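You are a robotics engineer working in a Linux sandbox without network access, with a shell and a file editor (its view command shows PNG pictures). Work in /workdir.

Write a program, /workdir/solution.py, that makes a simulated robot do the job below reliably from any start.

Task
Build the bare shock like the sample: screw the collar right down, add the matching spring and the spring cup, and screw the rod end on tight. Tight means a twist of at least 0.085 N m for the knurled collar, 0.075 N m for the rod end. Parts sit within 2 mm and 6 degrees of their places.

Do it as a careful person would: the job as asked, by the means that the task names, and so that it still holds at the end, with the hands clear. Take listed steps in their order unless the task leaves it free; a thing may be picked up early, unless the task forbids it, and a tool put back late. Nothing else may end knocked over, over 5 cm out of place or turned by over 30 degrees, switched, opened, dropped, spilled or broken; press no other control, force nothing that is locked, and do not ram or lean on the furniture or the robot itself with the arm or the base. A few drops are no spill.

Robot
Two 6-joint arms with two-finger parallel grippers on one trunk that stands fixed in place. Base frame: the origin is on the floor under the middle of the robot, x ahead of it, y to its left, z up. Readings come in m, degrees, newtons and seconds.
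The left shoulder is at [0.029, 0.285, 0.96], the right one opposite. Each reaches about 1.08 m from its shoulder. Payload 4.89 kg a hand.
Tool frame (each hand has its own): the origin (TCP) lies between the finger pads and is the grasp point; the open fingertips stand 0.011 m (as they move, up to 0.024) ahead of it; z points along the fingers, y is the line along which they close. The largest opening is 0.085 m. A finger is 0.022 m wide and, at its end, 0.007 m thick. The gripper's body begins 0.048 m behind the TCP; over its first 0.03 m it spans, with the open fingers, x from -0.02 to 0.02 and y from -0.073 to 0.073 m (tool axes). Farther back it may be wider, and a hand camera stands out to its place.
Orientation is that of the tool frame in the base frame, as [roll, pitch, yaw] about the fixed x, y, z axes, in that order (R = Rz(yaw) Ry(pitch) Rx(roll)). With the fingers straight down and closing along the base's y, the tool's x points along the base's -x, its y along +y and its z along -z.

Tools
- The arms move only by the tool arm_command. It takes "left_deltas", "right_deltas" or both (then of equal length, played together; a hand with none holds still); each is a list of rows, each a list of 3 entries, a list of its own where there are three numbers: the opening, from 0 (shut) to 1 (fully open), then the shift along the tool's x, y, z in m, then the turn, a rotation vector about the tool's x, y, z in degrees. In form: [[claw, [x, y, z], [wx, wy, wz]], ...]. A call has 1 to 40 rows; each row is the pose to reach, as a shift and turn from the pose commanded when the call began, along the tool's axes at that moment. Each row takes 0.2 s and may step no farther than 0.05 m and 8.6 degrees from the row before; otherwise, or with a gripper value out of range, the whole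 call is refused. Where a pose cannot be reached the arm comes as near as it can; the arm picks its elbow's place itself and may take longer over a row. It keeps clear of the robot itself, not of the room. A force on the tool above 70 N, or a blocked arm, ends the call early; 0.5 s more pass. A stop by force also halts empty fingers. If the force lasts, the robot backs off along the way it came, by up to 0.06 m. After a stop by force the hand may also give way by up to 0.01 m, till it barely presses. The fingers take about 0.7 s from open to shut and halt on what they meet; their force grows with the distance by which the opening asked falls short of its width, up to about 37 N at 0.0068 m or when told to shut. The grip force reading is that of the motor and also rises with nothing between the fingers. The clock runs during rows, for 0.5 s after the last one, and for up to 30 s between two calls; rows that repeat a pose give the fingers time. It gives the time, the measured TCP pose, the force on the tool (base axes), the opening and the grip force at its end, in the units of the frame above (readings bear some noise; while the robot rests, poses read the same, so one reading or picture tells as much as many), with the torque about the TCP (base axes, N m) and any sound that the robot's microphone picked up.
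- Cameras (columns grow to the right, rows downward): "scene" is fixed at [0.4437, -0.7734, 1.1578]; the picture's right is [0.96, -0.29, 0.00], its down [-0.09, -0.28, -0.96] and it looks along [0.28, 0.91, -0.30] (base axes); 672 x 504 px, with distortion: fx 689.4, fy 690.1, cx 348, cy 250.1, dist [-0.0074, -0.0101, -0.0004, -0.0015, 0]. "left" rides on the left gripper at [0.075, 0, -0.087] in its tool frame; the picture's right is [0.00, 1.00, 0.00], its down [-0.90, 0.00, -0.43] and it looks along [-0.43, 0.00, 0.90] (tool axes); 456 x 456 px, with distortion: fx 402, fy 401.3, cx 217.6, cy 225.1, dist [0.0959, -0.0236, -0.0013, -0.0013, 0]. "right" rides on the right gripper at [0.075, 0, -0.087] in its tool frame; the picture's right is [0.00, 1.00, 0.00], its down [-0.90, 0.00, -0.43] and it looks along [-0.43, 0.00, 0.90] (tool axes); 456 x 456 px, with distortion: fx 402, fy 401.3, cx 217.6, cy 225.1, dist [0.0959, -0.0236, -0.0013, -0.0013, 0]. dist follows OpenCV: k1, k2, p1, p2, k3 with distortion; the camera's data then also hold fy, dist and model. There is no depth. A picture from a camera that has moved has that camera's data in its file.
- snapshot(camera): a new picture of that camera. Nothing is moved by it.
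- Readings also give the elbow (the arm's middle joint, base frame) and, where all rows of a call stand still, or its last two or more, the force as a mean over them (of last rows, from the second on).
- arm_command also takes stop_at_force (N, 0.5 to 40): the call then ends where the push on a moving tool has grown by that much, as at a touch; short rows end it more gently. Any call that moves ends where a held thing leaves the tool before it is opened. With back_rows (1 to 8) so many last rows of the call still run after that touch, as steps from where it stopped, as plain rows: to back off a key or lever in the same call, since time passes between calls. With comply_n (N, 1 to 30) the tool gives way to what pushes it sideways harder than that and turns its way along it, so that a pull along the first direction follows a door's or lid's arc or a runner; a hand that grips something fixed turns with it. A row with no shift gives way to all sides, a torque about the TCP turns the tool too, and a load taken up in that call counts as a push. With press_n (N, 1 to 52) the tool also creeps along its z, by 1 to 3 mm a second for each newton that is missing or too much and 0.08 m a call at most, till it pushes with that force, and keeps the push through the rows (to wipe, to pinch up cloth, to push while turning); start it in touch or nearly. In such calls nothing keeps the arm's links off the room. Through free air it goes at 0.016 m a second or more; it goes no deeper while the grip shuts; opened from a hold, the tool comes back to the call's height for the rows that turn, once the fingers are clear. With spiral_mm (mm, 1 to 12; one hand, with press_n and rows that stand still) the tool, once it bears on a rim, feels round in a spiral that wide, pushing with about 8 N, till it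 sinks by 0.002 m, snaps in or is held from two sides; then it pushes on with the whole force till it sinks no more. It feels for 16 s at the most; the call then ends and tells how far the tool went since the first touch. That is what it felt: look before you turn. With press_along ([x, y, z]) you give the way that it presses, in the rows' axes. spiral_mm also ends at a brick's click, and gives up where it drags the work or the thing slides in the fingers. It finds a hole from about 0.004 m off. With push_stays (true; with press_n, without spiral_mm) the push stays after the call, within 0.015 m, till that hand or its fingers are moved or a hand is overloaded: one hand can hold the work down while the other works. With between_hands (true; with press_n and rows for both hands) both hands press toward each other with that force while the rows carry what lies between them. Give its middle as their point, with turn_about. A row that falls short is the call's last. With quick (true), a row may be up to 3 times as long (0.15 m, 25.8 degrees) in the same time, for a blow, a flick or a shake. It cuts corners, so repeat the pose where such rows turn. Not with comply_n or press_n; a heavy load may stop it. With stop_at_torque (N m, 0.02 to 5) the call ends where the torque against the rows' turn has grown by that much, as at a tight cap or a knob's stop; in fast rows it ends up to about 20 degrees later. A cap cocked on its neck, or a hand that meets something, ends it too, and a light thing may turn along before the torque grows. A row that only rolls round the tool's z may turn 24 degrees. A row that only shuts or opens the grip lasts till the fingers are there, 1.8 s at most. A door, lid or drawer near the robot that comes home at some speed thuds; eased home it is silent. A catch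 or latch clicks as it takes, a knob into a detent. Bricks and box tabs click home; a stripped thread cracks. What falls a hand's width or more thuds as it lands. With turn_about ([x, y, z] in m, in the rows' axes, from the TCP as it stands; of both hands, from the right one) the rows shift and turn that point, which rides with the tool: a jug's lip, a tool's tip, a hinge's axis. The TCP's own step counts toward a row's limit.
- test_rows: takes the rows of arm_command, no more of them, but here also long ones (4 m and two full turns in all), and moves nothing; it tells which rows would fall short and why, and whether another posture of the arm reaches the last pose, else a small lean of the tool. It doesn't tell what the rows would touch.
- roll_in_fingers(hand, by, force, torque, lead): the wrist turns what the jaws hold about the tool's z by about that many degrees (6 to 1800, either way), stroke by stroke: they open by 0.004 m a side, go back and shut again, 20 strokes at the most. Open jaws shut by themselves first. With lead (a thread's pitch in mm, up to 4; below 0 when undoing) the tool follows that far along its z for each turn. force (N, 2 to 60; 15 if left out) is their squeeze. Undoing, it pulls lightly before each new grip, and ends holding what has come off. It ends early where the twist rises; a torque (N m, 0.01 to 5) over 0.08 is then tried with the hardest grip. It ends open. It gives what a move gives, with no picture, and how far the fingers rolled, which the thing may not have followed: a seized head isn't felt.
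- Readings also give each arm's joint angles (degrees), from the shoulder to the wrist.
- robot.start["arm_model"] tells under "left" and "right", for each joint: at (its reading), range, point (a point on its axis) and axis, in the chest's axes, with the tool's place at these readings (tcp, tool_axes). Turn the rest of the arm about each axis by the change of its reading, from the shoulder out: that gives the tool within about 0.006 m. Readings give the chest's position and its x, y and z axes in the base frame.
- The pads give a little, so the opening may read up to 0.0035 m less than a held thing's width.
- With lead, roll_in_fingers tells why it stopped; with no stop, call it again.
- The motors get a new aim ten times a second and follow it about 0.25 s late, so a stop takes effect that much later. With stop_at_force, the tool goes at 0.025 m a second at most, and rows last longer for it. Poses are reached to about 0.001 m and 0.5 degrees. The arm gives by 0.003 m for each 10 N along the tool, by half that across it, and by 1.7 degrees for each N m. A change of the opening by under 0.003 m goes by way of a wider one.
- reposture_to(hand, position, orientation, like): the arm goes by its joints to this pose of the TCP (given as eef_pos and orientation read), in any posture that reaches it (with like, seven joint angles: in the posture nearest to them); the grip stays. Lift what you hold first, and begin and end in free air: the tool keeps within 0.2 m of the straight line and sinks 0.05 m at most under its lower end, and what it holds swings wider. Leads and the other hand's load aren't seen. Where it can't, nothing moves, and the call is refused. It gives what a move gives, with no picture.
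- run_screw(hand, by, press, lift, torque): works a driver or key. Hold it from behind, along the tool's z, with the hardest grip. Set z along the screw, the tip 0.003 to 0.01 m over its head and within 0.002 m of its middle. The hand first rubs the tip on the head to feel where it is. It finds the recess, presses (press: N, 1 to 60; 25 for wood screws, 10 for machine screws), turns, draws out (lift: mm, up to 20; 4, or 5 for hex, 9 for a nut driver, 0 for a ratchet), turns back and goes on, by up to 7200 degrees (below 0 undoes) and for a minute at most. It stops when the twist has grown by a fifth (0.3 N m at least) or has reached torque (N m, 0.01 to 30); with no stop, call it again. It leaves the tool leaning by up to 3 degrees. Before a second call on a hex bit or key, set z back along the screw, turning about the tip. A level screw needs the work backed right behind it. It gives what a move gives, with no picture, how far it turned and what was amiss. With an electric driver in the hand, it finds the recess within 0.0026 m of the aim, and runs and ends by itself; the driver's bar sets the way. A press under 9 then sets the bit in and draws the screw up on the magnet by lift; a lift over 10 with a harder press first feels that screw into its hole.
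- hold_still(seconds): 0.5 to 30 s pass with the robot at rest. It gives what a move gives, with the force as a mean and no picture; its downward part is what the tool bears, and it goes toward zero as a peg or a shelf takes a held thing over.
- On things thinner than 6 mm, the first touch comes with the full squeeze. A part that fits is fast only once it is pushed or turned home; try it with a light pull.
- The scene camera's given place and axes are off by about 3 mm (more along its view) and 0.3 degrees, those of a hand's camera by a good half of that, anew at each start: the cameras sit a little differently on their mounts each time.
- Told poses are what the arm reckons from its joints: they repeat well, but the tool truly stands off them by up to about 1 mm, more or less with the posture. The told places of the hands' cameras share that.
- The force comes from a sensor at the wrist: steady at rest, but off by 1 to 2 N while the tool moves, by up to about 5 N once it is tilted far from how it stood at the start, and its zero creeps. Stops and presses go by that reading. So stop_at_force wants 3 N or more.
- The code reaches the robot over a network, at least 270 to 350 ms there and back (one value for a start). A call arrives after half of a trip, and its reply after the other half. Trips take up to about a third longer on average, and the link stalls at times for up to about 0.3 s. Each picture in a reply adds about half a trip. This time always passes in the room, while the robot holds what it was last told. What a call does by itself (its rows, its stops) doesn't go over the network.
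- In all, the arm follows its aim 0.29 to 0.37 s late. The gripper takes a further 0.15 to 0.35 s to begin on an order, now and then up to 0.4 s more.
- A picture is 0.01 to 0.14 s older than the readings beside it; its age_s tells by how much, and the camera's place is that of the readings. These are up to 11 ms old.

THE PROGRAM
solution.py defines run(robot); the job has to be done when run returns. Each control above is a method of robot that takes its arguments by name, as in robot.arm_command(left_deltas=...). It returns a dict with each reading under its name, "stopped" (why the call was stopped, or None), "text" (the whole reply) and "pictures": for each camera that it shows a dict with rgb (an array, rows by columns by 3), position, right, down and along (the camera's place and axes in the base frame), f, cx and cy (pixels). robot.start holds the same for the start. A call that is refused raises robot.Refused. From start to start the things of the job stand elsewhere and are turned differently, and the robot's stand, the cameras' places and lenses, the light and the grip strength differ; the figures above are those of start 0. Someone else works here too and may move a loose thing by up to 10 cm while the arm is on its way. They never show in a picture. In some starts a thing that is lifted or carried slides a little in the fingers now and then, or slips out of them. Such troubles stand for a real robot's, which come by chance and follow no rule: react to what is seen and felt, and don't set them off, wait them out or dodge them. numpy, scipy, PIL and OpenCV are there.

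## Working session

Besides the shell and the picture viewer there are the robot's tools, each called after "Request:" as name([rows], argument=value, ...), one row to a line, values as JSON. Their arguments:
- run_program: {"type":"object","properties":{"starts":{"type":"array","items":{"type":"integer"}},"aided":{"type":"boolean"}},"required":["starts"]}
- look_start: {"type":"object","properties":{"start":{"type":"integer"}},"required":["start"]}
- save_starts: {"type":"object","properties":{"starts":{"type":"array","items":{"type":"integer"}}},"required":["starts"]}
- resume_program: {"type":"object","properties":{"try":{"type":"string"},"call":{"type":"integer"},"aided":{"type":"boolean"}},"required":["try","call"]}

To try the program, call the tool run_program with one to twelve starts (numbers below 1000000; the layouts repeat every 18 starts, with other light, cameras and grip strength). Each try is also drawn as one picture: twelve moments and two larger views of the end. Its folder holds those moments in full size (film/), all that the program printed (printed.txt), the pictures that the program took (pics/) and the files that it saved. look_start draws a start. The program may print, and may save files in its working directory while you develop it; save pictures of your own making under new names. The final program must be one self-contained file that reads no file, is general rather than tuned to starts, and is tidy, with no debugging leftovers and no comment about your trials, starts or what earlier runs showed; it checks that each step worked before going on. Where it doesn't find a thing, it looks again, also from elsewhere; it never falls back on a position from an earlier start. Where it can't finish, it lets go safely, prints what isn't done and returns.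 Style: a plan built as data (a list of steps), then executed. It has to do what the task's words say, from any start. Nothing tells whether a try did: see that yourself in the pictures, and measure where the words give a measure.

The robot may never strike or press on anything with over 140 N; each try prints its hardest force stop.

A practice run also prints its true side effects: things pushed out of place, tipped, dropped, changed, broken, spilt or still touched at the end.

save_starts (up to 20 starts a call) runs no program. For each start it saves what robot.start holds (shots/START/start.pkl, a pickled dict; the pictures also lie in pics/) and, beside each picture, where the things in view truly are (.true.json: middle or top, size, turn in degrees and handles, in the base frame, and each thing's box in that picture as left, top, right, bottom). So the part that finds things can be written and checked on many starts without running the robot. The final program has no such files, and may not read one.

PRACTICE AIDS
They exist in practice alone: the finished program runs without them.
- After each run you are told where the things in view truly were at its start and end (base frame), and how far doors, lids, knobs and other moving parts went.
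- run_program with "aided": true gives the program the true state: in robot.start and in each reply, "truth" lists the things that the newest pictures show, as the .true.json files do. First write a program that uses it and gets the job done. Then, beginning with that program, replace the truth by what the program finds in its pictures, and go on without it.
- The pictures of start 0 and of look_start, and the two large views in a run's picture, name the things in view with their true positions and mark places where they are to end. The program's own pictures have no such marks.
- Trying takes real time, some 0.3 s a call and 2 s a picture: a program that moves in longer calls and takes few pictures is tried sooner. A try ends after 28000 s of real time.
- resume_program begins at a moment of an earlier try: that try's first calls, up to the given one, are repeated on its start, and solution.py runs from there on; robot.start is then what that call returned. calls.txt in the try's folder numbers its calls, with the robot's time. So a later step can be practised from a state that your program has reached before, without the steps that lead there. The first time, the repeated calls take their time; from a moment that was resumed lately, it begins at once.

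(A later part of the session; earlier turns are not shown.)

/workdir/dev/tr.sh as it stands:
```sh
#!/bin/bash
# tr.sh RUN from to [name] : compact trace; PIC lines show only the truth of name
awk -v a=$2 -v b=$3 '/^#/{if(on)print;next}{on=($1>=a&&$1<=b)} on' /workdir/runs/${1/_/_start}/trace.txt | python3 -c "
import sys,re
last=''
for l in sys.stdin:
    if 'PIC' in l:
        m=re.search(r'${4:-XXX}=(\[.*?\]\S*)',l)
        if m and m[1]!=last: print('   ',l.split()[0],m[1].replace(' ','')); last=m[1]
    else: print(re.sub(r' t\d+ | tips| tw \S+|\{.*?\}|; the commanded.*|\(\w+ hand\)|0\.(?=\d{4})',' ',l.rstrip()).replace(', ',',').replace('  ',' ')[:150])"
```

Request:
run_program(starts=[74,75,79,81,82,83,85,86,87,88], aided=true)

```text
start 74: the program ran to its end; ended at 500 s after 244 calls; force stops 0; side effects: none; picture: runs/018_start74/film.png
truly, at the start (base frame, m): blue coil spring middle [0.804, 0.09, 0.756], turned 35.0 degrees; spring cup middle [0.769, 0.003, 0.745], turned -84.0 degrees; knurled collar middle [0.894, -0.047, 0.744], turned 153.0 degrees; rod end middle [0.807, -0.011, 0.752], turned 110.0 degrees; left tow shackle middle [0.822, -0.26, 0.827], turned to 0.0 degrees (shut 0.0, open 100.0); left front truck wheel middle [0.754, -0.356, 0.793], turned to 0.0 degrees (shut 0.0, open 360.0); right tow shackle middle [0.878, -0.26, 0.827], turned to 0.0 degrees (shut 0.0, open 100.0); left steering knuckle middle [0.78, -0.353, 0.795], turned to 0.0 degrees (shut -14.0, open 14.0); tie rod middle [0.838, -0.324, 0.806], slid to 0.0 (shut -0.008, open 0.008); temperature dial middle [0.912, -0.202, 0.816], turned to 0.0 degrees (shut 0.0, open 240.0); sandpaper sheet middle [0.833, -0.196, 0.741], its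 own corners [[0.856, -0.144, 0.74], [0.777, -0.187, 0.74], [0.81, -0.248, 0.74], [0.889, -0.206, 0.74]], 100% lying open; soldering station switch middle [0.894, -0.154, 0.762], turned to -12.0 degrees (shut -12.0, open 12.0); yellow coil spring middle [0.787, 0.158, 0.756], turned -20.0 degrees; model truck middle [0.85, -0.51, 0.834], turned -90.0 degrees; soldering station middle [1.017, -0.2, 0.794], turned -90.0 degrees; sample shock middle [0.876, 0.205, 0.794], turned -90.0 degrees
truly, at the end (base frame, m): blue coil spring middle [0.877, 0.069, 0.8], turned 17.0 degrees; spring cup middle [0.877, 0.069, 0.818], turned -53.0 degrees; knurled collar middle [0.876, 0.069, 0.78], turned -127.0 degrees; rod end middle [0.876, 0.069, 0.835], turned 10.0 degrees; left rear truck wheel middle [0.754, -0.681, 0.793], turned to 0.0 degrees (shut 0.0, open 360.0); left front truck wheel middle [0.754, -0.356, 0.793], turned to 0.0 degrees (shut 0.0, open 360.0); truck body shell middle [0.85, -0.533, 0.892], turned -90.0 degrees; long nose pliers middle [0.776, -0.617, 0.744], turned -90.0 degrees; left steering knuckle middle [0.78, -0.353, 0.795], turned to 0.0 degrees (shut -14.0, open 14.0); small screw middle [0.797, -0.518, 0.742], turned -70.0 degrees
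truly, parts that move: left tow shackle turns from 0 (shut) to 100 (open) degrees: 0 at the start, 0 to 0 on the way, 0 at the end; left front truck wheel turns from 0 (shut) to 360 (open) degrees: 0 at the start, 0 to 0 on the way, 0 at the end; right tow shackle turns from 0 (shut) to 100 (open) degrees: 0 at the start, 0 to 0 on the way, 0 at the end; left steering knuckle turns from -14 (shut) to 14 (open) degrees: 0 at the start, 0 to 0 on the way, 0 at the end; tie rod slides from -8 (shut) to 8 (open) mm: 0 at the start, 0 to 0 on the way, 0 at the end; temperature dial turns from 0 (shut) to 240 (open) degrees: 0 at the start, 0 to 0 on the way, 0 at the end; soldering station switch turns from -12 (shut) to 12 (open) degrees: -12 at the start, -12 to -12 on the way, -12 at the end; left rear truck wheel turns from 0 (shut) to 360 (open) degrees: 0 at the start, 0 to 0 on the way, 0 at the end
[99] The collar is down and tight: 0.154 N m after 4.0 turns.
[243] The rod end is down and tight: 0.130 N m after 6.4 turns.
[244] The shock is built.

start 75: the program ran to its end; ended at 508 s after 248 calls; force stops 0; side effects: none; picture: runs/018_start75/film.png
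truly, at the start (base frame, m): blue coil spring middle [0.727, 0.11, 0.756], turned -9.0 degrees; spring cup middle [0.695, -0.084, 0.745], turned 21.0 degrees; knurled collar middle [0.798, -0.146, 0.744], turned -117.0 degrees; rod end middle [0.702, -0.048, 0.752], turned 5.0 degrees; left tow shackle middle [0.772, -0.36, 0.827], turned to 0.0 degrees (shut 0.0, open 100.0); yellow coil spring middle [0.737, 0.058, 0.756], turned -20.0 degrees; left front truck wheel middle [0.704, -0.456, 0.793], turned to 0.0 degrees (shut 0.0, open 360.0); right tow shackle middle [0.828, -0.36, 0.827], turned to 0.0 degrees (shut 0.0, open 100.0); sample shock middle [0.826, 0.105, 0.794], turned -90.0 degrees; tie rod middle [0.788, -0.424, 0.806], slid to 0.0 (shut -0.008, open 0.008); sandpaper sheet middle [0.783, -0.296, 0.741], its own corners [[0.806, -0.244, 0.74], [0.727, -0.287, 0.74], [0.76, -0.348, 0.74], [0.839, -0.306, 0.74]], 100% lying open; temperature dial middle [0.862, -0.302, 0.816], turned to 0.0 degrees (shut 0.0, open 240.0); soldering station switch middle [0.844, -0.254, 0.762], turned to -12.0 degrees (shut -12.0, open 12.0)
truly, at the end (base frame, m): blue coil spring middle [0.826, -0.031, 0.8], turned 68.0 degrees; spring cup middle [0.826, -0.031, 0.818], turned -29.0 degrees; knurled collar middle [0.825, -0.03, 0.78], turned -66.0 degrees; rod end middle [0.825, -0.03, 0.835], turned -99.0 degrees; left front truck wheel middle [0.704, -0.456, 0.793], turned to 0.0 degrees (shut 0.0, open 360.0); truck body shell middle [0.8, -0.633, 0.892], turned -90.0 degrees; model truck middle [0.8, -0.61, 0.834], turned -90.0 degrees; left tow shackle middle [0.772, -0.36, 0.827], turned to 0.0 degrees (shut 0.0, open 100.0); small screw middle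 [0.747, -0.618, 0.742], turned -70.0 degrees; left rear truck wheel middle [0.704, -0.781, 0.793], turned to 0.0 degrees (shut 0.0, open 360.0); long nose pliers middle [0.725, -0.717, 0.744], turned -90.0 degrees
truly, parts that move: left tow shackle turns from 0 (shut) to 100 (open) degrees: 0 at the start, 0 to 0 on the way, 0 at the end; left front truck wheel turns from 0 (shut) to 360 (open) degrees: 0 at the start, 0 to 0 on the way, 0 at the end; right tow shackle turns from 0 (shut) to 100 (open) degrees: 0 at the start, 0 to 0 on the way, 0 at the end; tie rod slides from -8 (shut) to 8 (open) mm: 0 at the start, 0 to 0 on the way, 0 at the end; temperature dial turns from 0 (shut) to 240 (open) degrees: 0 at the start, 0 to 0 on the way, 0 at the end; soldering station switch turns from -12 (shut) to 12 (open) degrees: -12 at the start, -12 to -12 on the way, -12 at the end; throttle lever slides from -22 (shut) to 22 (open) mm: -0 at the start, -0 to -0 on the way, -0 at the end; transmitter power switch turns from -12 (shut) to 12 (open) degrees: -12 at the start, -12 to -12 on the way, -12 at the end
[102] The collar is down and tight: 0.177 N m after 4.0 turns.
[247] The rod end is down and tight: 0.127 N m after 6.4 turns.
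[248] The shock is built.

start 79: the program ran to its end; ended at 498 s after 261 calls; force stops 0; side effects: none; picture: runs/018_start79/film.png
truly, at the start (base frame, m): blue coil spring middle [0.708, 0.067, 0.756], turned -77.0 degrees; spring cup middle [0.729, -0.004, 0.745], turned -169.0 degrees; knurled collar middle [0.889, -0.092, 0.744], turned 117.0 degrees; rod end middle [0.813, -0.062, 0.752], turned -109.0 degrees; yellow coil spring middle [0.737, 0.108, 0.756], turned -20.0 degrees; sample shock middle [0.826, 0.155, 0.794], turned -90.0 degrees; left tow shackle middle [0.772, -0.31, 0.827], turned to 0.0 degrees (shut 0.0, open 100.0); left front truck wheel middle [0.704, -0.406, 0.793], turned to 0.0 degrees (shut 0.0, open 360.0); shock stand middle [0.826, 0.02, 0.785], turned -90.0 degrees; left steering knuckle middle [0.73, -0.403, 0.795], turned to 0.0 degrees (shut -14.0, open 14.0); right tow shackle middle [0.828, -0.31, 0.827], turned to 0.0 degrees (shut 0.0, open 100.0); tie rod middle [0.788, -0.374, 0.806], slid to 0.0 (shut -0.008, open 0.008); sandpaper sheet middle [0.783, -0.246, 0.741], its own corners [[0.806, -0.194, 0.74], [0.727, -0.237, 0.74], [0.76, -0.298, 0.74], [0.839, -0.256, 0.74]], 100% lying open; temperature dial middle [0.862, -0.252, 0.816], turned to 0.0 degrees (shut 0.0, open 240.0); throttle lever middle [0.99, 0.129, 0.796], slid to -0.0 (shut -0.022, open 0.022); transmitter power switch middle [0.978, 0.092, 0.78], turned to -12.0 degrees (shut -12.0, open 12.0)
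truly, at the end (base frame, m): blue coil spring middle [0.827, 0.02, 0.8], turned -89.0 degrees; spring cup middle [0.827, 0.02, 0.818], turned -142.0 degrees; knurled collar middle [0.827, 0.02, 0.78], turned -146.0 degrees; rod end middle [0.827, 0.02, 0.835], turned 12.0 degrees; left front truck wheel middle [0.704, -0.406, 0.793], turned to 0.0 degrees (shut 0.0, open 360.0); left steering knuckle middle [0.73, -0.403, 0.795], turned to 0.0 degrees (shut -14.0, open 14.0); truck body shell middle [0.8, -0.583, 0.892], turned -90.0 degrees; left rear truck wheel middle [0.704, -0.731, 0.793], turned to 0.0 degrees (shut 0.0, open 360.0); model truck middle [0.8, -0.56, 0.834], turned -90.0 degrees; long nose pliers middle [0.725, -0.667, 0.744], turned -90.0 degrees; tie rod middle [0.788, -0.374, 0.806], slid to 0.0 (shut -0.008, open 0.008); left tow shackle middle [0.772, -0.31, 0.827], turned to 0.0 degrees (shut 0.0, open 100.0)
truly, parts that move: left tow shackle turns from 0 (shut) to 100 (open) degrees: 0 at the start, 0 to 0 on the way, 0 at the end; left front truck wheel turns from 0 (shut) to 360 (open) degrees: 0 at the start, 0 to 0 on the way, 0 at the end; left steering knuckle turns from -14 (shut) to 14 (open) degrees: 0 at the start, 0 to 0 on the way, 0 at the end; right tow shackle turns from 0 (shut) to 100 (open) degrees: 0 at the start, 0 to 0 on the way, 0 at the end; tie rod slides from -8 (shut) to 8 (open) mm: 0 at the start, 0 to 0 on the way, 0 at the end; temperature dial turns from 0 (shut) to 240 (open) degrees: 0 at the start, 0 to 0 on the way, 0 at the end; throttle lever slides from -22 (shut) to 22 (open) mm: -0 at the start, -0 to -0 on the way, -0 at the end; transmitter power switch turns from -12 (shut) to 12 (open)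 degrees: -12 at the start, -12 to -12 on the way, -12 at the end
[99] The collar is down and tight: 0.160 N m after 4.0 turns.
[130] put the spring cup on: the spring cup is not between the fingers
[260] The rod end is down and tight: 0.133 N m after 6.4 turns.
[261] The shock is built.

start 81: the program ran to its end; ended at 703 s after 353 calls; force stops 0; side effects: none; picture: runs/018_start81/film.png
truly, at the start (base frame, m): blue coil spring middle [0.737, 0.139, 0.756], turned -100.0 degrees; spring cup middle [0.765, 0.011, 0.745], turned -35.0 degrees; knurled collar middle [0.92, -0.078, 0.744], turned -56.0 degrees; rod end middle [0.872, -0.098, 0.752], turned 16.0 degrees; left tow shackle middle [0.822, -0.31, 0.827], turned to 0.0 degrees (shut 0.0, open 100.0); left front truck wheel middle [0.754, -0.406, 0.793], turned to 0.0 degrees (shut 0.0, open 360.0); left steering knuckle middle [0.78, -0.403, 0.795], turned to 0.0 degrees (shut -14.0, open 14.0); tie rod middle [0.838, -0.374, 0.806], slid to 0.0 (shut -0.008, open 0.008); right tow shackle middle [0.878, -0.31, 0.827], turned to 0.0 degrees (shut 0.0, open 100.0); temperature dial middle [0.912, -0.252, 0.816], turned to 0.0 degrees (shut 0.0, open 240.0); model truck middle [0.85, -0.56, 0.834], turned -90.0 degrees; sandpaper sheet middle [0.833, -0.246, 0.741], its own corners [[0.856, -0.194, 0.74], [0.777, -0.237, 0.74], [0.81, -0.298, 0.74], [0.889, -0.256, 0.74]], 100% lying open; truck body shell middle [0.85, -0.583, 0.892], turned -90.0 degrees; battery pack middle [0.828, -0.59, 0.834], turned -90.0 degrees; soldering station switch middle [0.894, -0.204, 0.762], turned to -12.0 degrees (shut -12.0, open 12.0); yellow coil spring middle [0.787, 0.108,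 0.756], turned -20.0 degrees
truly, at the end (base frame, m): blue coil spring middle [0.876, 0.019, 0.8], turned -129.0 degrees; spring cup middle [0.876, 0.019, 0.818], turned -68.0 degrees; knurled collar middle [0.876, 0.019, 0.78], turned -69.0 degrees; rod end middle [0.876, 0.019, 0.835], turned -105.0 degrees; left front truck wheel middle [0.754, -0.406, 0.793], turned to 0.0 degrees (shut 0.0, open 360.0); left steering knuckle middle [0.78, -0.403, 0.795], turned to 0.0 degrees (shut -14.0, open 14.0); truck body shell middle [0.85, -0.583, 0.892], turned -90.0 degrees; model truck middle [0.85, -0.56, 0.834], turned -90.0 degrees
truly, parts that move: left tow shackle turns from 0 (shut) to 100 (open) degrees: 0 at the start, 0 to 0 on the way, 0 at the end; left front truck wheel turns from 0 (shut) to 360 (open) degrees: 0 at the start, 0 to 0 on the way, 0 at the end; left steering knuckle turns from -14 (shut) to 14 (open) degrees: 0 at the start, 0 to 0 on the way, 0 at the end; tie rod slides from -8 (shut) to 8 (open) mm: 0 at the start, 0 to 0 on the way, 0 at the end; right tow shackle turns from 0 (shut) to 100 (open) degrees: 0 at the start, 0 to 0 on the way, 0 at the end; temperature dial turns from 0 (shut) to 240 (open) degrees: 0 at the start, 0 to 0 on the way, 0 at the end; soldering station switch turns from -12 (shut) to 12 (open) degrees: -12 at the start, -12 to -12 on the way, -12 at the end; left rear truck wheel turns from 0 (shut) to 360 (open) degrees: 0 at the start, 0 to 0 on the way, 0 at the end
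[102] The collar is down and tight: 0.164 N m after 4.0 turns.
[352] The rod end is down and tight: 0.112 N m after 6.4 turns.
[353] The shock is built.

start 82: the program ran to its end; ended at 711 s after 345 calls; force stops 0; side effects: none; picture: runs/018_start82/film.png
truly, at the start (base frame, m): blue coil spring middle [0.789, 0.046, 0.756], turned 73.0 degrees; spring cup middle [0.729, 0.128, 0.745], turned -161.0 degrees; knurled collar middle [0.81, -0.061, 0.744], turned -164.0 degrees; rod end middle [0.76, -0.075, 0.752], turned 71.0 degrees; left tow shackle middle [0.822, -0.31, 0.827], turned to 0.0 degrees (shut 0.0, open 100.0); yellow coil spring middle [0.787, 0.108, 0.756], turned -20.0 degrees; left front truck wheel middle [0.754, -0.406, 0.793], turned to 0.0 degrees (shut 0.0, open 360.0); right tow shackle middle [0.878, -0.31, 0.827], turned to 0.0 degrees (shut 0.0, open 100.0); sample shock middle [0.876, 0.155, 0.794], turned -90.0 degrees; sandpaper sheet middle [0.833, -0.246, 0.741], its own corners [[0.856, -0.194, 0.74], [0.777, -0.237, 0.74], [0.81, -0.298, 0.74], [0.889, -0.256, 0.74]], 100% lying open; temperature dial middle [0.912, -0.252, 0.816], turned to 0.0 degrees (shut 0.0, open 240.0); soldering station switch middle [0.894, -0.204, 0.762], turned to -12.0 degrees (shut -12.0, open 12.0); soldering station middle [1.017, -0.25, 0.794], turned -90.0 degrees; shock stand middle [0.876, 0.02, 0.785], turned -90.0 degrees; model truck middle [0.85, -0.56, 0.834], turned -90.0 degrees; lamp board jig middle [1.035, 0.24, 0.749], turned -90.0 degrees
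truly, at the end (base frame, m): blue coil spring middle [0.875, 0.02, 0.8], turned 83.0 degrees; spring cup middle [0.875, 0.02, 0.818], turned -20.0 degrees; knurled collar middle [0.875, 0.02, 0.78], turned -164.0 degrees; rod end middle [0.875, 0.02, 0.835], turned 24.0 degrees; left front truck wheel middle [0.754, -0.406, 0.793], turned to 0.0 degrees (shut 0.0, open 360.0); truck body shell middle [0.85, -0.583, 0.892], turned -90.0 degrees; left rear truck wheel middle [0.754, -0.731, 0.793], turned to 0.0 degrees (shut 0.0, open 360.0); small screw middle [0.797, -0.568, 0.742], turned -70.0 degrees
truly, parts that move: left tow shackle turns from 0 (shut) to 100 (open) degrees: 0 at the start, 0 to 0 on the way, 0 at the end; left front truck wheel turns from 0 (shut) to 360 (open) degrees: 0 at the start, 0 to 0 on the way, 0 at the end; right tow shackle turns from 0 (shut) to 100 (open) degrees: 0 at the start, 0 to 0 on the way, 0 at the end; temperature dial turns from 0 (shut) to 240 (open) degrees: 0 at the start, 0 to 0 on the way, 0 at the end; soldering station switch turns from -12 (shut) to 12 (open) degrees: -12 at the start, -12 to -12 on the way, -12 at the end; right front truck wheel turns from 0 (shut) to 360 (open) degrees: 0 at the start, 0 to 0 on the way, 0 at the end; left rear truck wheel turns from 0 (shut) to 360 (open) degrees: 0 at the start, 0 to 0 on the way, 0 at the end; throttle lever slides from -22 (shut) to 22 (open) mm: -0 at the start, -0 to -0 on the way, -0 at the end
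[100] The collar is down and tight: 0.156 N m after 4.0 turns.
[344] The rod end is down and tight: 0.110 N m after 6.4 turns.
[345] The shock is built.

start 83: the program ran to its end; ended at 473 s after 239 calls; force stops 0; side effects: none; picture: runs/018_start83/film.png
truly, at the start (base frame, m): blue coil spring middle [0.766, -0.105, 0.756], turned -70.0 degrees; spring cup middle [0.772, 0.102, 0.745], turned 22.0 degrees; knurled collar middle [0.774, -0.057, 0.744], turned -146.0 degrees; rod end middle [0.815, -0.079, 0.752], turned -127.0 degrees; left tow shackle middle [0.822, -0.36, 0.827], turned to 0.0 degrees (shut 0.0, open 100.0); left front truck wheel middle [0.754, -0.456, 0.793], turned to 0.0 degrees (shut 0.0, open 360.0); left steering knuckle middle [0.78, -0.453, 0.795], turned to 0.0 degrees (shut -14.0, open 14.0); sandpaper sheet middle [0.833, -0.296, 0.741], its own corners [[0.856, -0.244, 0.74], [0.777, -0.287, 0.74], [0.81, -0.348, 0.74], [0.889, -0.306, 0.74]], 100% lying open; right tow shackle middle [0.878, -0.36, 0.827], turned to 0.0 degrees (shut 0.0, open 100.0); tie rod middle [0.838, -0.424, 0.806], slid to 0.0 (shut -0.008, open 0.008); yellow coil spring middle [0.787, 0.058, 0.756], turned -20.0 degrees; sample shock middle [0.876, 0.105, 0.794], turned -90.0 degrees; temperature dial middle [0.912, -0.302, 0.816], turned to 0.0 degrees (shut 0.0, open 240.0); soldering station switch middle [0.894, -0.254, 0.762], turned to -12.0 degrees (shut -12.0, open 12.0)
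truly, at the end (base frame, m): blue coil spring middle [0.876, -0.03, 0.8], turned -71.0 degrees; spring cup middle [0.876, -0.03, 0.818], turned 83.0 degrees; knurled collar middle [0.875, -0.03, 0.78], turned -52.0 degrees; rod end middle [0.875, -0.03, 0.835], turned 135.0 degrees; left front truck wheel middle [0.754, -0.456, 0.793], turned to 0.0 degrees (shut 0.0, open 360.0); left steering knuckle middle [0.78, -0.453, 0.795], turned to 0.0 degrees (shut -14.0, open 14.0); truck body shell middle [0.85, -0.633, 0.892], turned -90.0 degrees
truly, parts that move: left tow shackle turns from 0 (shut) to 100 (open) degrees: 0 at the start, 0 to 0 on the way, 0 at the end; left front truck wheel turns from 0 (shut) to 360 (open) degrees: 0 at the start, 0 to 0 on the way, 0 at the end; left steering knuckle turns from -14 (shut) to 14 (open) degrees: 0 at the start, 0 to 0 on the way, 0 at the end; right tow shackle turns from 0 (shut) to 100 (open) degrees: 0 at the start, 0 to 0 on the way, 0 at the end; tie rod slides from -8 (shut) to 8 (open) mm: 0 at the start, 0 to 0 on the way, 0 at the end; temperature dial turns from 0 (shut) to 240 (open) degrees: 0 at the start, 0 to 0 on the way, 0 at the end; soldering station switch turns from -12 (shut) to 12 (open) degrees: -12 at the start, -12 to -12 on the way, -12 at the end; throttle lever slides from -22 (shut) to 22 (open) mm: -0 at the start, -0 to -0 on the way, -0 at the end
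[101] The collar is down and tight: 0.147 N m after 4.0 turns.
[238] The rod end is down and tight: 0.136 N m after 6.2 turns.
[239] The shock is built.

start 85: the program ran to its end; ended at 705 s after 328 calls; force stops 0; side effects: none; picture: runs/018_start85/film.png
truly, at the start (base frame, m): blue coil spring middle [0.758, 0.003, 0.756], turned 123.0 degrees; spring cup middle [0.75, -0.066, 0.745], turned -138.0 degrees; knurled collar middle [0.859, -0.137, 0.744], turned -174.0 degrees; rod end middle [0.809, -0.109, 0.752], turned 71.0 degrees; yellow coil spring middle [0.787, 0.058, 0.756], turned -20.0 degrees; left front truck wheel middle [0.754, -0.456, 0.793], turned to 0.0 degrees (shut 0.0, open 360.0); left tow shackle middle [0.822, -0.36, 0.827], turned to 0.0 degrees (shut 0.0, open 100.0); left steering knuckle middle [0.78, -0.453, 0.795], turned to 0.0 degrees (shut -14.0, open 14.0); sample shock middle [0.876, 0.105, 0.794], turned -90.0 degrees; right tow shackle middle [0.878, -0.36, 0.827], turned to 0.0 degrees (shut 0.0, open 100.0)
truly, at the end (base frame, m): blue coil spring middle [0.877, -0.029, 0.8], turned 116.0 degrees; spring cup middle [0.876, -0.029, 0.818], turned -113.0 degrees; knurled collar middle [0.876, -0.029, 0.78], turned -13.0 degrees; rod end middle [0.876, -0.029, 0.835], turned -69.0 degrees; left front truck wheel middle [0.754, -0.456, 0.793], turned to 0.0 degrees (shut 0.0, open 360.0); left steering knuckle middle [0.78, -0.453, 0.795], turned to 0.0 degrees (shut -14.0, open 14.0); truck body shell middle [0.85, -0.633, 0.892], turned -90.0 degrees
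truly, parts that move: left front truck wheel turns from 0 (shut) to 360 (open) degrees: 0 at the start, 0 to 0 on the way, 0 at the end; left tow shackle turns from 0 (shut) to 100 (open) degrees: 0 at the start, 0 to 0 on the way, 0 at the end; left steering knuckle turns from -14 (shut) to 14 (open) degrees: 0 at the start, 0 to 0 on the way, 0 at the end; right tow shackle turns from 0 (shut) to 100 (open) degrees: 0 at the start, 0 to 0 on the way, 0 at the end; throttle lever slides from -22 (shut) to 22 (open) mm: -0 at the start, -0 to -0 on the way, -0 at the end; transmitter power switch turns from -12 (shut) to 12 (open) degrees: -12 at the start, -12 to -12 on the way, -12 at the end; steering wheel turns from -35 (shut) to 35 (open) degrees: -0 at the start, -0 to -0 on the way, -0 at the end; soldering station switch turns from -12 (shut) to 12 (open) degrees: -12 at the start, -12 to -12 on the way, -12 at the end
[23] put the collar on: the right hand was stopped: stopped in row 5 (right hand): the held thing left the tool; the commanded pose is now the measured one
[44] put the collar on: the collar is not between the fingers
[67] put the collar on: the collar is not between the fingers
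[88] put the collar on: the hand met something on its way down
[180] The collar is down and tight: 0.153 N m after 4.0 turns.
[327] The rod end is down and tight: 0.121 N m after 6.3 turns.
[328] The shock is built.

start 86: the program ran to its end; ended at 467 s after 244 calls; force stops 0; side effects: none; picture: runs/018_start86/film.png
truly, at the start (base frame, m): blue coil spring middle [0.712, -0.107, 0.756], turned -118.0 degrees; spring cup middle [0.727, -0.055, 0.745], turned -125.0 degrees; knurled collar middle [0.849, -0.138, 0.744], turned -118.0 degrees; rod end middle [0.771, -0.094, 0.752], turned 112.0 degrees; left front truck wheel middle [0.704, -0.456, 0.793], turned to 0.0 degrees (shut 0.0, open 360.0); left tow shackle middle [0.772, -0.36, 0.827], turned to 0.0 degrees (shut 0.0, open 100.0); yellow coil spring middle [0.737, 0.058, 0.756], turned -20.0 degrees; right tow shackle middle [0.828, -0.36, 0.827], turned to 0.0 degrees (shut 0.0, open 100.0); sample shock middle [0.826, 0.105, 0.794], turned -90.0 degrees; sandpaper sheet middle [0.783, -0.296, 0.741], its own corners [[0.806, -0.244, 0.74], [0.727, -0.286, 0.74], [0.76, -0.348, 0.74], [0.839, -0.306, 0.74]], 100% lying open; model truck middle [0.8, -0.609, 0.834], turned -90.0 degrees; temperature dial middle [0.862, -0.302, 0.816], turned to 0.0 degrees (shut 0.0, open 240.0); truck body shell middle [0.8, -0.633, 0.892], turned -90.0 degrees; soldering station switch middle [0.844, -0.254, 0.762], turned to -12.0 degrees (shut -12.0, open 12.0); shock stand middle [0.826, -0.03, 0.785], turned -90.0 degrees; lamp board jig middle [0.985, 0.19, 0.749], turned -90.0 degrees
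truly, at the end (base frame, m): blue coil spring middle [0.827, -0.03, 0.8], turned -120.0 degrees; spring cup middle [0.826, -0.03, 0.818], turned -116.0 degrees; knurled collar middle [0.826, -0.03, 0.78], turned -172.0 degrees; rod end middle [0.826, -0.03, 0.835], turned -17.0 degrees; left front truck wheel middle [0.704, -0.456, 0.793], turned to 0.0 degrees (shut 0.0, open 360.0); truck body shell middle [0.8, -0.633, 0.892], turned -90.0 degrees; model truck middle [0.8, -0.609, 0.834], turned -90.0 degrees; small screw middle [0.747, -0.618, 0.742], turned -70.0 degrees; left rear truck wheel middle [0.704, -0.781, 0.793], turned to 0.0 degrees (shut 0.0, open 360.0); long nose pliers middle [0.726, -0.717, 0.744], turned -90.0 degrees
truly, parts that move: left front truck wheel turns from 0 (shut) to 360 (open) degrees: 0 at the start, 0 to 0 on the way, 0 at the end; left tow shackle turns from 0 (shut) to 100 (open) degrees: 0 at the start, 0 to 0 on the way, 0 at the end; right tow shackle turns from 0 (shut) to 100 (open) degrees: 0 at the start, 0 to 0 on the way, 0 at the end; temperature dial turns from 0 (shut) to 240 (open) degrees: 0 at the start, 0 to 0 on the way, 0 at the end; soldering station switch turns from -12 (shut) to 12 (open) degrees: -12 at the start, -12 to -12 on the way, -12 at the end; left rear truck wheel turns from 0 (shut) to 360 (open) degrees: 0 at the start, 0 to 0 on the way, 0 at the end; throttle lever slides from -22 (shut) to 22 (open) mm: -0 at the start, -0 to -0 on the way, -0 at the end; transmitter power switch turns from -12 (shut) to 12 (open) degrees: -12 at the start, -12 to -12 on the way, -12 at the end
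[100] The collar is down and tight: 0.157 N m after 4.0 turns.
[243] The rod end is down and tight: 0.137 N m after 6.4 turns.
[244] The shock is built.

start 87: the program ran to its end; ended at 497 s after 263 calls; force stops 0; side effects: none; picture: runs/018_start87/film.png
truly, at the start (base frame, m): blue coil spring middle [0.714, 0.075, 0.756], turned 1.0 degrees; spring cup middle [0.71, 0.024, 0.745], turned -22.0 degrees; knurled collar middle [0.791, -0.029, 0.744], turned -123.0 degrees; rod end middle [0.745, -0.018, 0.752], turned 75.0 degrees; left tow shackle middle [0.772, -0.26, 0.827], turned to 0.0 degrees (shut 0.0, open 100.0); left front truck wheel middle [0.704, -0.356, 0.793], turned to 0.0 degrees (shut 0.0, open 360.0); left steering knuckle middle [0.73, -0.353, 0.795], turned to 0.0 degrees (shut -14.0, open 14.0); tie rod middle [0.788, -0.324, 0.806], slid to 0.0 (shut -0.008, open 0.008); right tow shackle middle [0.828, -0.26, 0.827], turned to 0.0 degrees (shut 0.0, open 100.0); temperature dial middle [0.862, -0.202, 0.816], turned to 0.0 degrees (shut 0.0, open 240.0); sandpaper sheet middle [0.783, -0.196, 0.741], its own corners [[0.806, -0.144, 0.74], [0.727, -0.187, 0.74], [0.76, -0.248, 0.74], [0.839, -0.206, 0.74]], 100% lying open; yellow coil spring middle [0.737, 0.158, 0.756], turned -20.0 degrees; model truck middle [0.8, -0.51, 0.834], turned -90.0 degrees; truck body shell middle [0.8, -0.533, 0.892], turned -90.0 degrees; soldering station switch middle [0.844, -0.154, 0.762], turned to -12.0 degrees (shut -12.0, open 12.0); sample shock middle [0.826, 0.205, 0.794], turned -90.0 degrees
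truly, at the end (base frame, m): blue coil spring middle [0.827, 0.069, 0.8], turned 4.0 degrees; spring cup middle [0.827, 0.069, 0.818], turned -4.0 degrees; knurled collar middle [0.827, 0.07, 0.78], turned -102.0 degrees; rod end middle [0.827, 0.07, 0.835], turned 15.0 degrees; truck body shell middle [0.8, -0.533, 0.892], turned -90.0 degrees; left rear truck wheel middle [0.704, -0.681, 0.793], turned to 0.0 degrees (shut 0.0, open 360.0); left front truck wheel middle [0.704, -0.356, 0.793], turned to 0.0 degrees (shut 0.0, open 360.0); left steering knuckle middle [0.73, -0.353, 0.795], turned to 0.0 degrees (shut -14.0, open 14.0); long nose pliers middle [0.726, -0.617, 0.744], turned -90.0 degrees; model truck middle [0.8, -0.51, 0.834], turned -90.0 degrees; small screw middle [0.747, -0.518, 0.742], turned -70.0 degrees; long nose pliers handle middle [0.751, -0.656, 0.745], turned to 0.0 degrees (shut -4.0, open 24.0); tie rod middle [0.788, -0.324, 0.806], slid to 0.0 (shut -0.008, open 0.008)
truly, parts that move: left tow shackle turns from 0 (shut) to 100 (open) degrees: 0 at the start, 0 to 0 on the way, 0 at the end; left front truck wheel turns from 0 (shut) to 360 (open) degrees: 0 at the start, 0 to 0 on the way, 0 at the end; left steering knuckle turns from -14 (shut) to 14 (open) degrees: 0 at the start, 0 to 0 on the way, 0 at the end; tie rod slides from -8 (shut) to 8 (open) mm: 0 at the start, 0 to 0 on the way, 0 at the end; right tow shackle turns from 0 (shut) to 100 (open) degrees: 0 at the start, 0 to 0 on the way, 0 at the end; temperature dial turns from 0 (shut) to 240 (open) degrees: 0 at the start, 0 to 0 on the way, 0 at the end; soldering station switch turns from -12 (shut) to 12 (open) degrees: -12 at the start, -12 to -12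 on the way, -12 at the end; left rear truck wheel turns from 0 (shut) to 360 (open) degrees: 0 at the start, 0 to 0 on the way, 0 at the end
[91] The collar is down and tight: 0.147 N m after 4.0 turns.
[101] put the matching spring on: the left hand was stopped: stopped in row 6 (left hand): the held thing left the tool; the commanded pose is now the measured one
[262] The rod end is down and tight: 0.137 N m after 6.4 turns.
[263] The shock is built.

start 88: the program ran to its end; ended at 699 s after 351 calls; force stops 0; side effects: none; picture: runs/018_start88/film.png
truly, at the start (base frame, m): blue coil spring middle [0.772, 0.012, 0.756], turned -79.0 degrees; spring cup middle [0.893, -0.099, 0.745], turned -95.0 degrees; knurled collar middle [0.804, -0.086, 0.744], turned -107.0 degrees; rod end middle [0.735, -0.099, 0.752], turned 19.0 degrees; yellow coil spring middle [0.787, 0.108, 0.756], turned -20.0 degrees; left front truck wheel middle [0.754, -0.406, 0.793], turned to 0.0 degrees (shut 0.0, open 360.0); left tow shackle middle [0.822, -0.31, 0.827], turned to 0.0 degrees (shut 0.0, open 100.0); sample shock middle [0.876, 0.155, 0.794], turned -90.0 degrees; tie rod middle [0.838, -0.373, 0.806], slid to 0.0 (shut -0.008, open 0.008); shock stand middle [0.876, 0.02, 0.785], turned -90.0 degrees
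truly, at the end (base frame, m): blue coil spring middle [0.876, 0.02, 0.8], turned -78.0 degrees; spring cup middle [0.876, 0.02, 0.818], turned -167.0 degrees; knurled collar middle [0.875, 0.02, 0.78], turned -102.0 degrees; rod end middle [0.875, 0.02, 0.835], turned 22.0 degrees; left front truck wheel middle [0.754, -0.406, 0.793], turned to 0.0 degrees (shut 0.0, open 360.0); truck body shell middle [0.85, -0.583, 0.892], turned -90.0 degrees; model truck middle [0.85, -0.559, 0.834], turned -90.0 degrees; long nose pliers middle [0.776, -0.667, 0.744], turned -90.0 degrees
truly, parts that move: left front truck wheel turns from 0 (shut) to 360 (open) degrees: 0 at the start, 0 to 0 on the way, 0 at the end; left tow shackle turns from 0 (shut) to 100 (open) degrees: 0 at the start, 0 to 0 on the way, 0 at the end; tie rod slides from -8 (shut) to 8 (open) mm: 0 at the start, 0 to 0 on the way, 0 at the end; left rear truck wheel turns from 0 (shut) to 360 (open) degrees: 0 at the start, 0 to 0 on the way, 0 at the end; transmitter power switch turns from -12 (shut) to 12 (open) degrees: -12 at the start, -12 to -12 on the way, -12 at the end; throttle lever slides from -22 (shut) to 22 (open) mm: -0 at the start, -0 to -0 on the way, -0 at the end; steering wheel turns from -35 (shut) to 35 (open) degrees: -0 at the start, -0 to -0 on the way, -0 at the end; soldering station switch turns from -12 (shut) to 12 (open) degrees: -12 at the start, -12 to -12 on the way, -12 at the end
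[100] The collar is down and tight: 0.157 N m after 4.0 turns.
[350] The rod end is down and tight: 0.119 N m after 6.4 turns.
[351] The shock is built.
```

```bash
cd /workdir/dev; ./tr.sh 018_85 14 112 knurled. | cut -c1-135
```

```text
14 r move<travel<look_at_part  8601 - 1369 8720 hd -25.4 ln 2.1 w 0364 F [0.1,0.3,-0.1] 
15 r feel<descend<look_at_part  8602 - 1366 7967 hd -25.7 ln 2.0 w 0360 F [0.2,0.2,0.2]  
    16 [0.859,-0.137,0.744]/-174.0/0
17 r move<take<put_on  8592 - 1365 7969 hd -25.7 ln 2.0 w 0364 F [0.5,-0.1,0.1] 
18 r feel<descend<take  8593 - 1365 7433 hd -25.7 ln 2.0 w 0360 F [0.3,-0.4,0.1]  
19 r grip<take<put_on  8593 - 1365 7435 hd -25.7 ln 2.0 w 0248 F [0.3,-0.6,0.2] 
21 r move<rise<travel  8589 - 1364 8713 hd -25.7 ln 2.0 w 0248 F [0.0,-0.1,-0.4] 
    22 [0.859,-0.136,0.871]/-171.0/0
23 r move<travel<look_at_stand  8659 - 0963 8717 hd -6.0 ln 1.9 w 0000 F [0.6,-0.5,-0.3]  stopped in row 5 : the held thing left the to
## put the collar on: the right hand was stopped: stopped in row 5 : the held thing left the tool 
24 r move<travel<shock_shows  8405 - 0483 8717 hd 24.9 ln 26.0 w 0604 F [0.3,-0.8,0.6] 
    25 [0.959,-0.136,0.744]/-74.0/0
26 r move<travel<shock_shows  8562 - 0649 8710 hd 60.3 ln 25.8 w 0604 F [-0.1,-0.9,0.5] 
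28 r move<travel<shock_shows  8366 - 0242 8721 hd -9.5 ln 26.1 w 0604 F [-0.1,-0.4,-0.1] 
30 r move<park<travel  4502 - 5247 1.0009 hd 0.2 ln -0.2 w 0604 F [0.4,0.4,0.2] 
31 l move<travel<search  6494 1191 9614 hd -26.7 ln 10.0 w 0853 F [-1.4,0.3,-0.1] 
32 l move<travel<search  7704 1198 9615 hd -0.2 ln -0.1 w 0853 F [-0.3,0.0,-0.7] 
34 l move<park<travel  4505 5244 1.0006 hd -0.3 ln 0.3 w 0853 F [0.0,-0.6,0.3] 
35 r move<travel<search  6505 - 0698 9615 hd 30.5 ln 9.8 w 0853 F [0.4,-0.8,0.1] 
36 r move<travel<search  7708 - 0701 9617 hd 0.1 ln 0.0 w 0853 F [0.2,-0.2,-0.3] 
38 r move<travel<look_at_part  9599 - 1369 8720 hd -12.5 ln 12.2 w 0364 F [0.3,-0.2,-0.1] 
39 r feel<descend<look_at_part  9599 - 1367 7971 hd -12.5 ln 12.2 w 0364 F [0.2,0.1,-0.3]  
41 r move<take<put_on  9599 - 1367 7972 hd -12.5 ln 12.2 w 0364 F [0.4,0.0,-0.2] 
42 r feel<descend<take  9588 - 1363 7455 hd -12.4 ln 11.9 w 0364 F [0.2,0.1,0.0]  
43 r grip<take<put_on  9587 - 1358 7501 hd -12.4 ln 12.0 w 0000 F [-2.1,-0.1,7.1] 
    44 [0.96,-0.136,0.744]/-74.0/0
## put the collar on: the collar is not between the fingers
45 r move<rise<let_go  9594 - 1377 7615 hd -12.4 ln 11.6 w 0000 F [1.3,-0.5,-2.9]  stopped in row 3 : the held thing left the tool 
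46 r move<rise<travel  9585 - 1365 8735 hd -12.4 ln 11.9 w 0000 F [0.5,0.0,-0.5] 
47 r move<travel<shock_shows  8406 - 0479 8716 hd 25.3 ln 26.4 w 0600 F [0.1,-0.7,0.0] 
49 r move<travel<shock_shows  8569 - 0648 8718 hd 60.4 ln 26.0 w 0600 F [0.0,-1.0,0.3] 
51 r move<travel<shock_shows  8362 - 0238 8716 hd -9.4 ln 26.0 w 0600 F [0.0,-0.1,-0.4] 
53 r move<park<travel  4506 - 5254 1.0008 hd 0.1 ln 0.1 w 0600 F [0.4,0.1,-0.3] 
54 l move<travel<search  6493 1191 9617 hd -27.2 ln 9.9 w 0853 F [-0.8,0.4,0.0] 
55 l move<travel<search  7695 1207 9616 hd 0.3 ln -0.1 w 0853 F [-0.5,-0.3,0.5] 
57 l move<park<travel  4507 5260 9988 hd -0.2 ln 0.2 w 0853 F [0.1,-0.8,0.3] 
58 r move<travel<search  6496 - 0699 9600 hd 30.5 ln 9.6 w 0853 F [0.1,-0.8,-0.4] 
59 r move<travel<search  7709 - 0704 9629 hd 0.1 ln 0.1 w 0853 F [0.4,0.1,-0.7] 
61 r move<travel<look_at_part  9601 - 1366 8718 hd -27.2 ln 14.1 w 0369 F [-0.1,0.5,-0.7] 
62 r feel<descend<look_at_part  9603 - 1366 7969 hd -27.7 ln 14.2 w 0369 F [0.3,0.1,-0.7]  
64 r move<take<put_on  9596 - 1357 7971 hd -27.7 ln 14.2 w 0369 F [0.6,0.1,-0.7] 
65 r feel<descend<take  9596 - 1357 7453 hd -27.6 ln 14.0 w 0369 F [0.3,0.0,0.2]  
66 r grip<take<put_on  9603 - 1351 7508 hd -27.6 ln 14.1 w 0000 F [0.3,1.6,7.6] 
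    67 [0.96,-0.136,0.744]/-72.0/0
## put the collar on: the collar is not between the fingers
68 r move<rise<let_go  9602 - 1366 7618 hd -27.7 ln 13.8 w 0000 F [1.5,0.2,-2.4]  stopped in row 3 : the held thing left the tool 
69 r move<rise<travel  9599 - 1367 8730 hd -27.7 ln 14.2 w 0000 F [0.3,0.7,-1.0] 
70 r move<travel<shock_shows  8399 - 0477 8720 hd 25.5 ln 26.0 w 0608 F [0.1,-0.2,0.1] 
    71 [0.958,-0.136,0.744]/-70.0/0
72 r move<travel<shock_shows  8561 - 0654 8713 hd 60.3 ln 26.0 w 0608 F [0.3,-0.4,0.2] 
74 r move<travel<shock_shows  8359 - 0243 8721 hd -9.2 ln 25.8 w 0608 F [0.3,0.1,-0.4] 
76 r move<park<travel  4496 - 5251 1.0005 hd 0.1 ln -0.0 w 0608 F [0.4,0.4,-0.7] 
77 l move<travel<search  6496 1195 9609 hd -26.9 ln 9.8 w 0853 F [-1.0,0.2,0.5] 
78 l move<travel<search  7698 1203 9609 hd 0.0 ln 0.1 w 0853 F [-0.4,-0.1,-0.1] 
80 l move<park<travel  4503 5250 1.0007 hd -0.1 ln -0.1 w 0853 F [0.3,-0.6,0.2] 
81 r move<travel<search  6498 - 0700 9607 hd 30.8 ln 10.0 w 0853 F [0.3,-0.5,-0.1] 
82 r move<travel<search  7707 - 0703 9613 hd -0.1 ln 0.1 w 0853 F [0.0,0.0,-0.4] 
84 r move<travel<look_at_part  9585 - 1369 8711 hd 17.5 ln 9.7 w 0364 F [0.1,0.0,-0.2] 
85 r feel<descend<look_at_part  9587 - 1365 7963 hd 17.4 ln 10.2 w 0364 F [0.5,0.1,-0.3]  
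87 r move<take<put_on  9570 - 1363 7964 hd 17.4 ln 10.2 w 0364 F [0.5,0.1,-0.3] 
88 r feel<descend<take  9577 - 1364 7608 hd 17.4 ln 10.1 w 0364 F [0.1,0.9,-0.5]  stopped in row 10 : the force on the tool changed by 
## put the collar on: the hand met something on its way down
89 r move<rise<let_go  9580 - 1367 8721 hd 17.4 ln 10.2 w 0364 F [0.5,-0.3,-0.6] 
90 r move<travel<shock_shows  8405 - 0476 8721 hd 25.4 ln 25.9 w 0604 F [0.3,-0.6,0.3] 
92 r move<travel<shock_shows  8566 - 0656 8719 hd 60.9 ln 26.0 w 0604 F [0.4,-0.7,0.1] 
94 r move<travel<shock_shows  8368 - 0239 8718 hd -9.4 ln 26.0 w 0604 F [0.4,0.1,-1.0] 
96 r move<travel<look_at_part  9576 - 1366 8715 hd -27.3 ln 14.1 w 0364 F [0.8,0.5,-0.5] 
97 r feel<descend<look_at_part  9573 - 1367 7967 hd -27.3 ln 14.1 w 0364 F [0.4,0.3,-0.2]  
99 r move<take<put_on  9571 - 1358 7969 hd -27.3 ln 14.1 w 0364 F [0.5,0.2,-0.7] 
100 r feel<descend<take  9571 - 1361 7458 hd -27.7 ln 13.8 w 0364 F [0.3,0.7,0.3]  
101 r grip<take<put_on  9569 - 1364 7452 hd -27.7 ln 13.9 w 0248 F [0.2,0.2,0.4] 
    102 [0.957,-0.137,0.744]/-70.0/1
103 r move<rise<travel  9565 - 1367 8720 hd -27.7 ln 13.8 w 0248 F [0.3,0.3,-0.7] 
    104 [0.957,-0.137,0.871]/-70.0/1
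105 r move<travel<look_at_stand  8757 - 0298 8714 hd 25.4 ln 13.9 w 0248 F [0.3,-0.2,-0.4] 
    106 [0.876,-0.03,0.87]/-16.0/4
108 r move<put_on  8760 - 0299 8206 hd 25.3 ln 14.0 w 0248 F [0.4,-0.2,-0.3] 
    109 [0.876,-0.03,0.819]/-16.0/4
110 r feel<push_home<put_on  8755 - 0305 7863 hd 25.8 ln 13.9 w 0248 F [0.1,-0.1,0.5]  stopped in row 20 : the force on the tool change
    111 [0.876,-0.03,0.785]/-15.0/0
112 r grip<release<put_on  8754 - 0304 7863 hd 25.8 ln 13.9 w 0340 F [0.1,0.2,0.3] 
```

```bash
cd /workdir/dev; ./tr.sh 018_79 118 146 spring.c | cut -c1-135; python3 rep.py 018 | cut -c1-200
```

```text
118 r feel<push_home<put_on  8260 0192 7998 hd 30.0 ln -0.1 w 0199 F [-0.7,0.0,0.5]  stopped in row 19 : the force on the tool changed 
    119 [0.729,-0.004,0.745]/-169.0/0
120 r grip<release<put_on  8260 0192 7999 hd 30.0 ln -0.1 w 0289 F [-0.6,0.2,-0.2] 
121 r move<rise<travel  8264 0192 8716 hd 30.0 ln -0.1 w 0289 F [-0.2,0.0,-0.4] 
122 r move<travel<shock_shows  7922 - 0010 8715 hd 30.0 ln 26.1 w 0600 F [0.3,-0.3,1.1] 
124 r move<travel<look_at_part  7295 - 0043 8709 hd 31.8 ln 0.2 w 0340 F [-0.4,-0.2,-0.2] 
125 r feel<descend<look_at_part  7295 - 0036 7964 hd 31.7 ln 0.2 w 0340 F [-0.4,-0.4,0.1]  
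127 r move<take<put_on  7295 - 0037 7964 hd 31.7 ln 0.2 w 0340 F [-0.1,-0.3,0.3] 
128 r feel<descend<take  7294 - 0051 7456 hd 31.7 ln -0.3 w 0340 F [-0.3,-0.2,0.2]  
129 r grip<take<put_on  7294 - 0051 7457 hd 31.7 ln -0.3 w 0000 F [-0.4,0.0,0.1] 
    130 [0.73,0.049,0.745]/-168.0/0
## put the spring cup on: the spring cup is not between the fingers
131 r move<rise<let_go  7295 - 0057 8718 hd 31.7 ln -0.4 w 0000 F [-0.5,-0.1,0.0] 
132 r move<park<travel  4503 - 5257 9981 hd 0.0 ln 0.4 w 0000 F [-0.6,0.3,0.1] 
133 l move<travel<search  6502 1201 9605 hd -26.8 ln 9.6 w 0851 F [-0.2,-0.4,0.2] 
134 l move<travel<search  7695 1195 9608 hd 0.1 ln -0.1 w 0851 F [0.5,-0.4,-0.9] 
136 l move<travel<look_at_stand  8263 0198 8715 hd -27.6 ln -0.0 w 0604 F [0.3,-1.4,-0.7] 
138 l move<travel<look_at_part  7307 0490 8696 hd -59.1 ln 0.2 w 0344 F [1.1,-1.9,-0.6] 
139 l feel<descend<look_at_part  7309 0489 7965 hd -59.1 ln 0.2 w 0344 F [-0.3,-0.5,-0.2]  
141 l move<take<put_on  7309 0489 7966 hd -59.1 ln 0.2 w 0344 F [0.0,-0.7,-0.4] 
142 l feel<descend<take  7302 0483 7432 hd -59.1 ln -0.3 w 0344 F [0.1,-0.6,-0.6]  
143 l grip<take<put_on  7302 0483 7433 hd -59.1 ln -0.3 w 0228 F [-0.3,-0.3,-0.2] 
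145 l move<rise<travel  7302 0481 8700 hd -59.1 ln -0.3 w 0228 F [0.1,0.2,-0.7] 
    146 [0.73,0.048,0.872]/-168.0/0
== 018_start74 layout 2 ['The collar is down and tight: 0.154 N m after 4.0 turns.', 'The rod end is down and tight: 0.130 N m after 6.4 turns.', 'The shock is built.']
    screw l ln0 n=27 free 0.024+-0.014 max 0.05 Fz 5.8 last [0.01, 0.02, 0.04, 0.08, 0.16, 0.1, 0.1, 0.26] w 0.0248
    screw l ln0 n=28 free 0.010+-0.016 max 0.05 Fz 3.6 last [0.11, 0.11, 0.08, 0.11, 0.11, 0.12, 0.13, 0.14] w 0.0132
    stand yaw ['0', '0', '0', '0', '0', '-2']
== 018_start75 layout 3 ['The collar is down and tight: 0.177 N m after 4.0 turns.', 'The rod end is down and tight: 0.127 N m after 6.4 turns.', 'The shock is built.']
    screw r ln0 n=28 free 0.021+-0.008 max 0.03 Fz 7.4 last [0.02, 0.06, 0.08, 0.08, 0.13, 0.14, 0.14, 0.25] w 0.0248
    screw r ln0 n=29 free 0.021+-0.023 max 0.08 Fz 3.9 last [0.08, 0.1, 0.11, 0.11, 0.13, 0.12, 0.13, 0.13] w 0.0133
    stand yaw ['0', '0', '0', '0', '0', '0']
== 018_start79 layout 7 ['The collar is down and tight: 0.160 N m after 4.0 turns.', 'put the spring cup on: the spring cup is not between the fingers', 'The rod end is down and tight: 0.133 N m after
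    screw r ln0 n=25 free 0.035+-0.007 max 0.05 Fz 5.4 last [0.03, 0.02, 0.04, 0.03, 0.06, 0.13, 0.18, 0.17] w 0.0249
    screw l ln0 n=27 free 0.002+-0.014 max 0.03 Fz 4.4 last [0.05, 0.08, 0.09, 0.08, 0.09, 0.1, 0.14, 0.16] w 0.0131
    stand yaw ['0', '0', '0', '0', '0', '-2']
== 018_start81 layout 9 ['The collar is down and tight: 0.164 N m after 4.0 turns.', 'The rod end is down and tight: 0.112 N m after 6.4 turns.', 'The shock is built.']
    screw l ln0 n=26 free 0.011+-0.013 max 0.03 Fz 2.7 last [0.0, -0.01, 0.01, 0.02, 0.11, 0.13, 0.16, 0.2] w 0.0248
    screw r ln8 n=45 free 0.021+-0.024 max 0.08 Fz 3.5 last [0.08, 0.1, 0.08, 0.08, 0.12, 0.1, 0.16, 0.08] w 0.0132
    stand yaw ['0', '0', '0', '0', '0', '-5']
== 018_start82 layout 10 ['The collar is down and tight: 0.156 N m after 4.0 turns.', 'The rod end is down and tight: 0.110 N m after 6.4 turns.', 'The shock is built.']
    screw l ln-0 n=28 free 0.019+-0.018 max 0.05 Fz 4.7 last [0.01, 0.03, 0.07, 0.12, 0.08, 0.13, 0.14, 0.2] w 0.0248
    screw l ln8 n=45 free 0.016+-0.027 max 0.09 Fz 4.4 last [0.08, 0.08, 0.11, 0.09, 0.11, 0.1, 0.11, 0.13] w 0.0137
    stand yaw ['0', '0', '0', '0', '0', '-3']
== 018_start83 layout 11 ['The collar is down and tight: 0.147 N m after 4.0 turns.', 'The rod end is down and tight: 0.136 N m after 6.2 turns.', 'The shock is built.']
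    screw r ln0 n=27 free 0.028+-0.010 max 0.05 Fz 4.0 last [0.05, 0.03, 0.03, 0.12, 0.1, 0.12, 0.15, 0.17] w 0.0248
    screw r ln0 n=25 free 0.028+-0.015 max 0.06 Fz 5.2 last [0.08, 0.09, 0.11, 0.09, 0.11, 0.13, 0.13, 0.15] w 0.0136
    stand yaw ['0', '0', '0', '0', '0', '0']
== 018_start85 layout 13 ['put the collar on: the right hand was stopped: stopped in row 5 (right hand): the held thing left the tool;', 'put the collar on: the collar is not between the fingers', 'pu
    screw r ln0 n=28 free 0.038+-0.008 max 0.05 Fz 5.3 last [0.03, 0.06, 0.08, 0.05, 0.12, 0.09, 0.19, 0.18] w 0.0248
    screw r ln-0 n=31 free 0.041+-0.021 max 0.08 Fz 3.5 last [0.07, 0.08, 0.09, 0.08, 0.09, 0.11, 0.11, 0.14] w 0.0132
    stand yaw ['0', '0', '0', '0', '0', '0', '0', '0', '0', '0', '0', '0', '0', '0', '0', '0', '0', '0']
    in hand collar 104:[0,0,1] t1 106:[0,0,1] t4 107:[0,0,1] t4 109:[0,0,2] t4 111:[0,0,1] t0
== 018_start86 layout 14 ['The collar is down and tight: 0.157 N m after 4.0 turns.', 'The rod end is down and tight: 0.137 N m after 6.4 turns.', 'The shock is built.']
    screw r ln-0 n=26 free -0.011+-0.010 max 0.01 Fz 4.7 last [-0.01, -0.0, -0.01, 0.02, 0.11, 0.15, 0.08, 0.24] w 0.0249
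    screw r ln0 n=27 free -0.002+-0.023 max 0.06 Fz 5.6 last [0.04, 0.05, 0.09, 0.1, 0.08, 0.12, 0.1, 0.19] w 0.0072
    stand yaw ['0', '-1', '-1', '-1', '-1', '-2']
== 018_start87 layout 15 ['The collar is down and tight: 0.147 N m after 4.0 turns.', 'put the matching spring on: the left hand was stopped: stopped in row 6 (left hand): the held thing left th', 'Th
    screw l ln-0 n=25 free 0.022+-0.012 max 0.04 Fz 5.9 last [0.01, 0.03, 0.02, 0.03, 0.04, 0.16, 0.14, 0.14] w 0.0247
    screw l ln0 n=33 free 0.028+-0.031 max 0.11 Fz 4.3 last [0.1, 0.09, 0.12, 0.09, 0.1, 0.12, 0.14, 0.15] w 0.0133
    stand yaw ['0', '0', '0', '0', '0', '0', '0', '0', '0']
== 018_start88 layout 16 ['The collar is down and tight: 0.157 N m after 4.0 turns.', 'The rod end is down and tight: 0.119 N m after 6.4 turns.', 'The shock is built.']
    screw l ln-0 n=28 free 0.013+-0.008 max 0.03 Fz 6.7 last [0.01, 0.02, 0.11, 0.1, 0.11, 0.12, 0.17, 0.18] w 0.0248
    screw l ln8 n=45 free 0.023+-0.021 max 0.08 Fz 5.4 last [0.08, 0.08, 0.12, 0.13, 0.11, 0.12, 0.11, 0.13] w 0.0133
    stand yaw ['0', '0', '0', '0', '0', '0']
```

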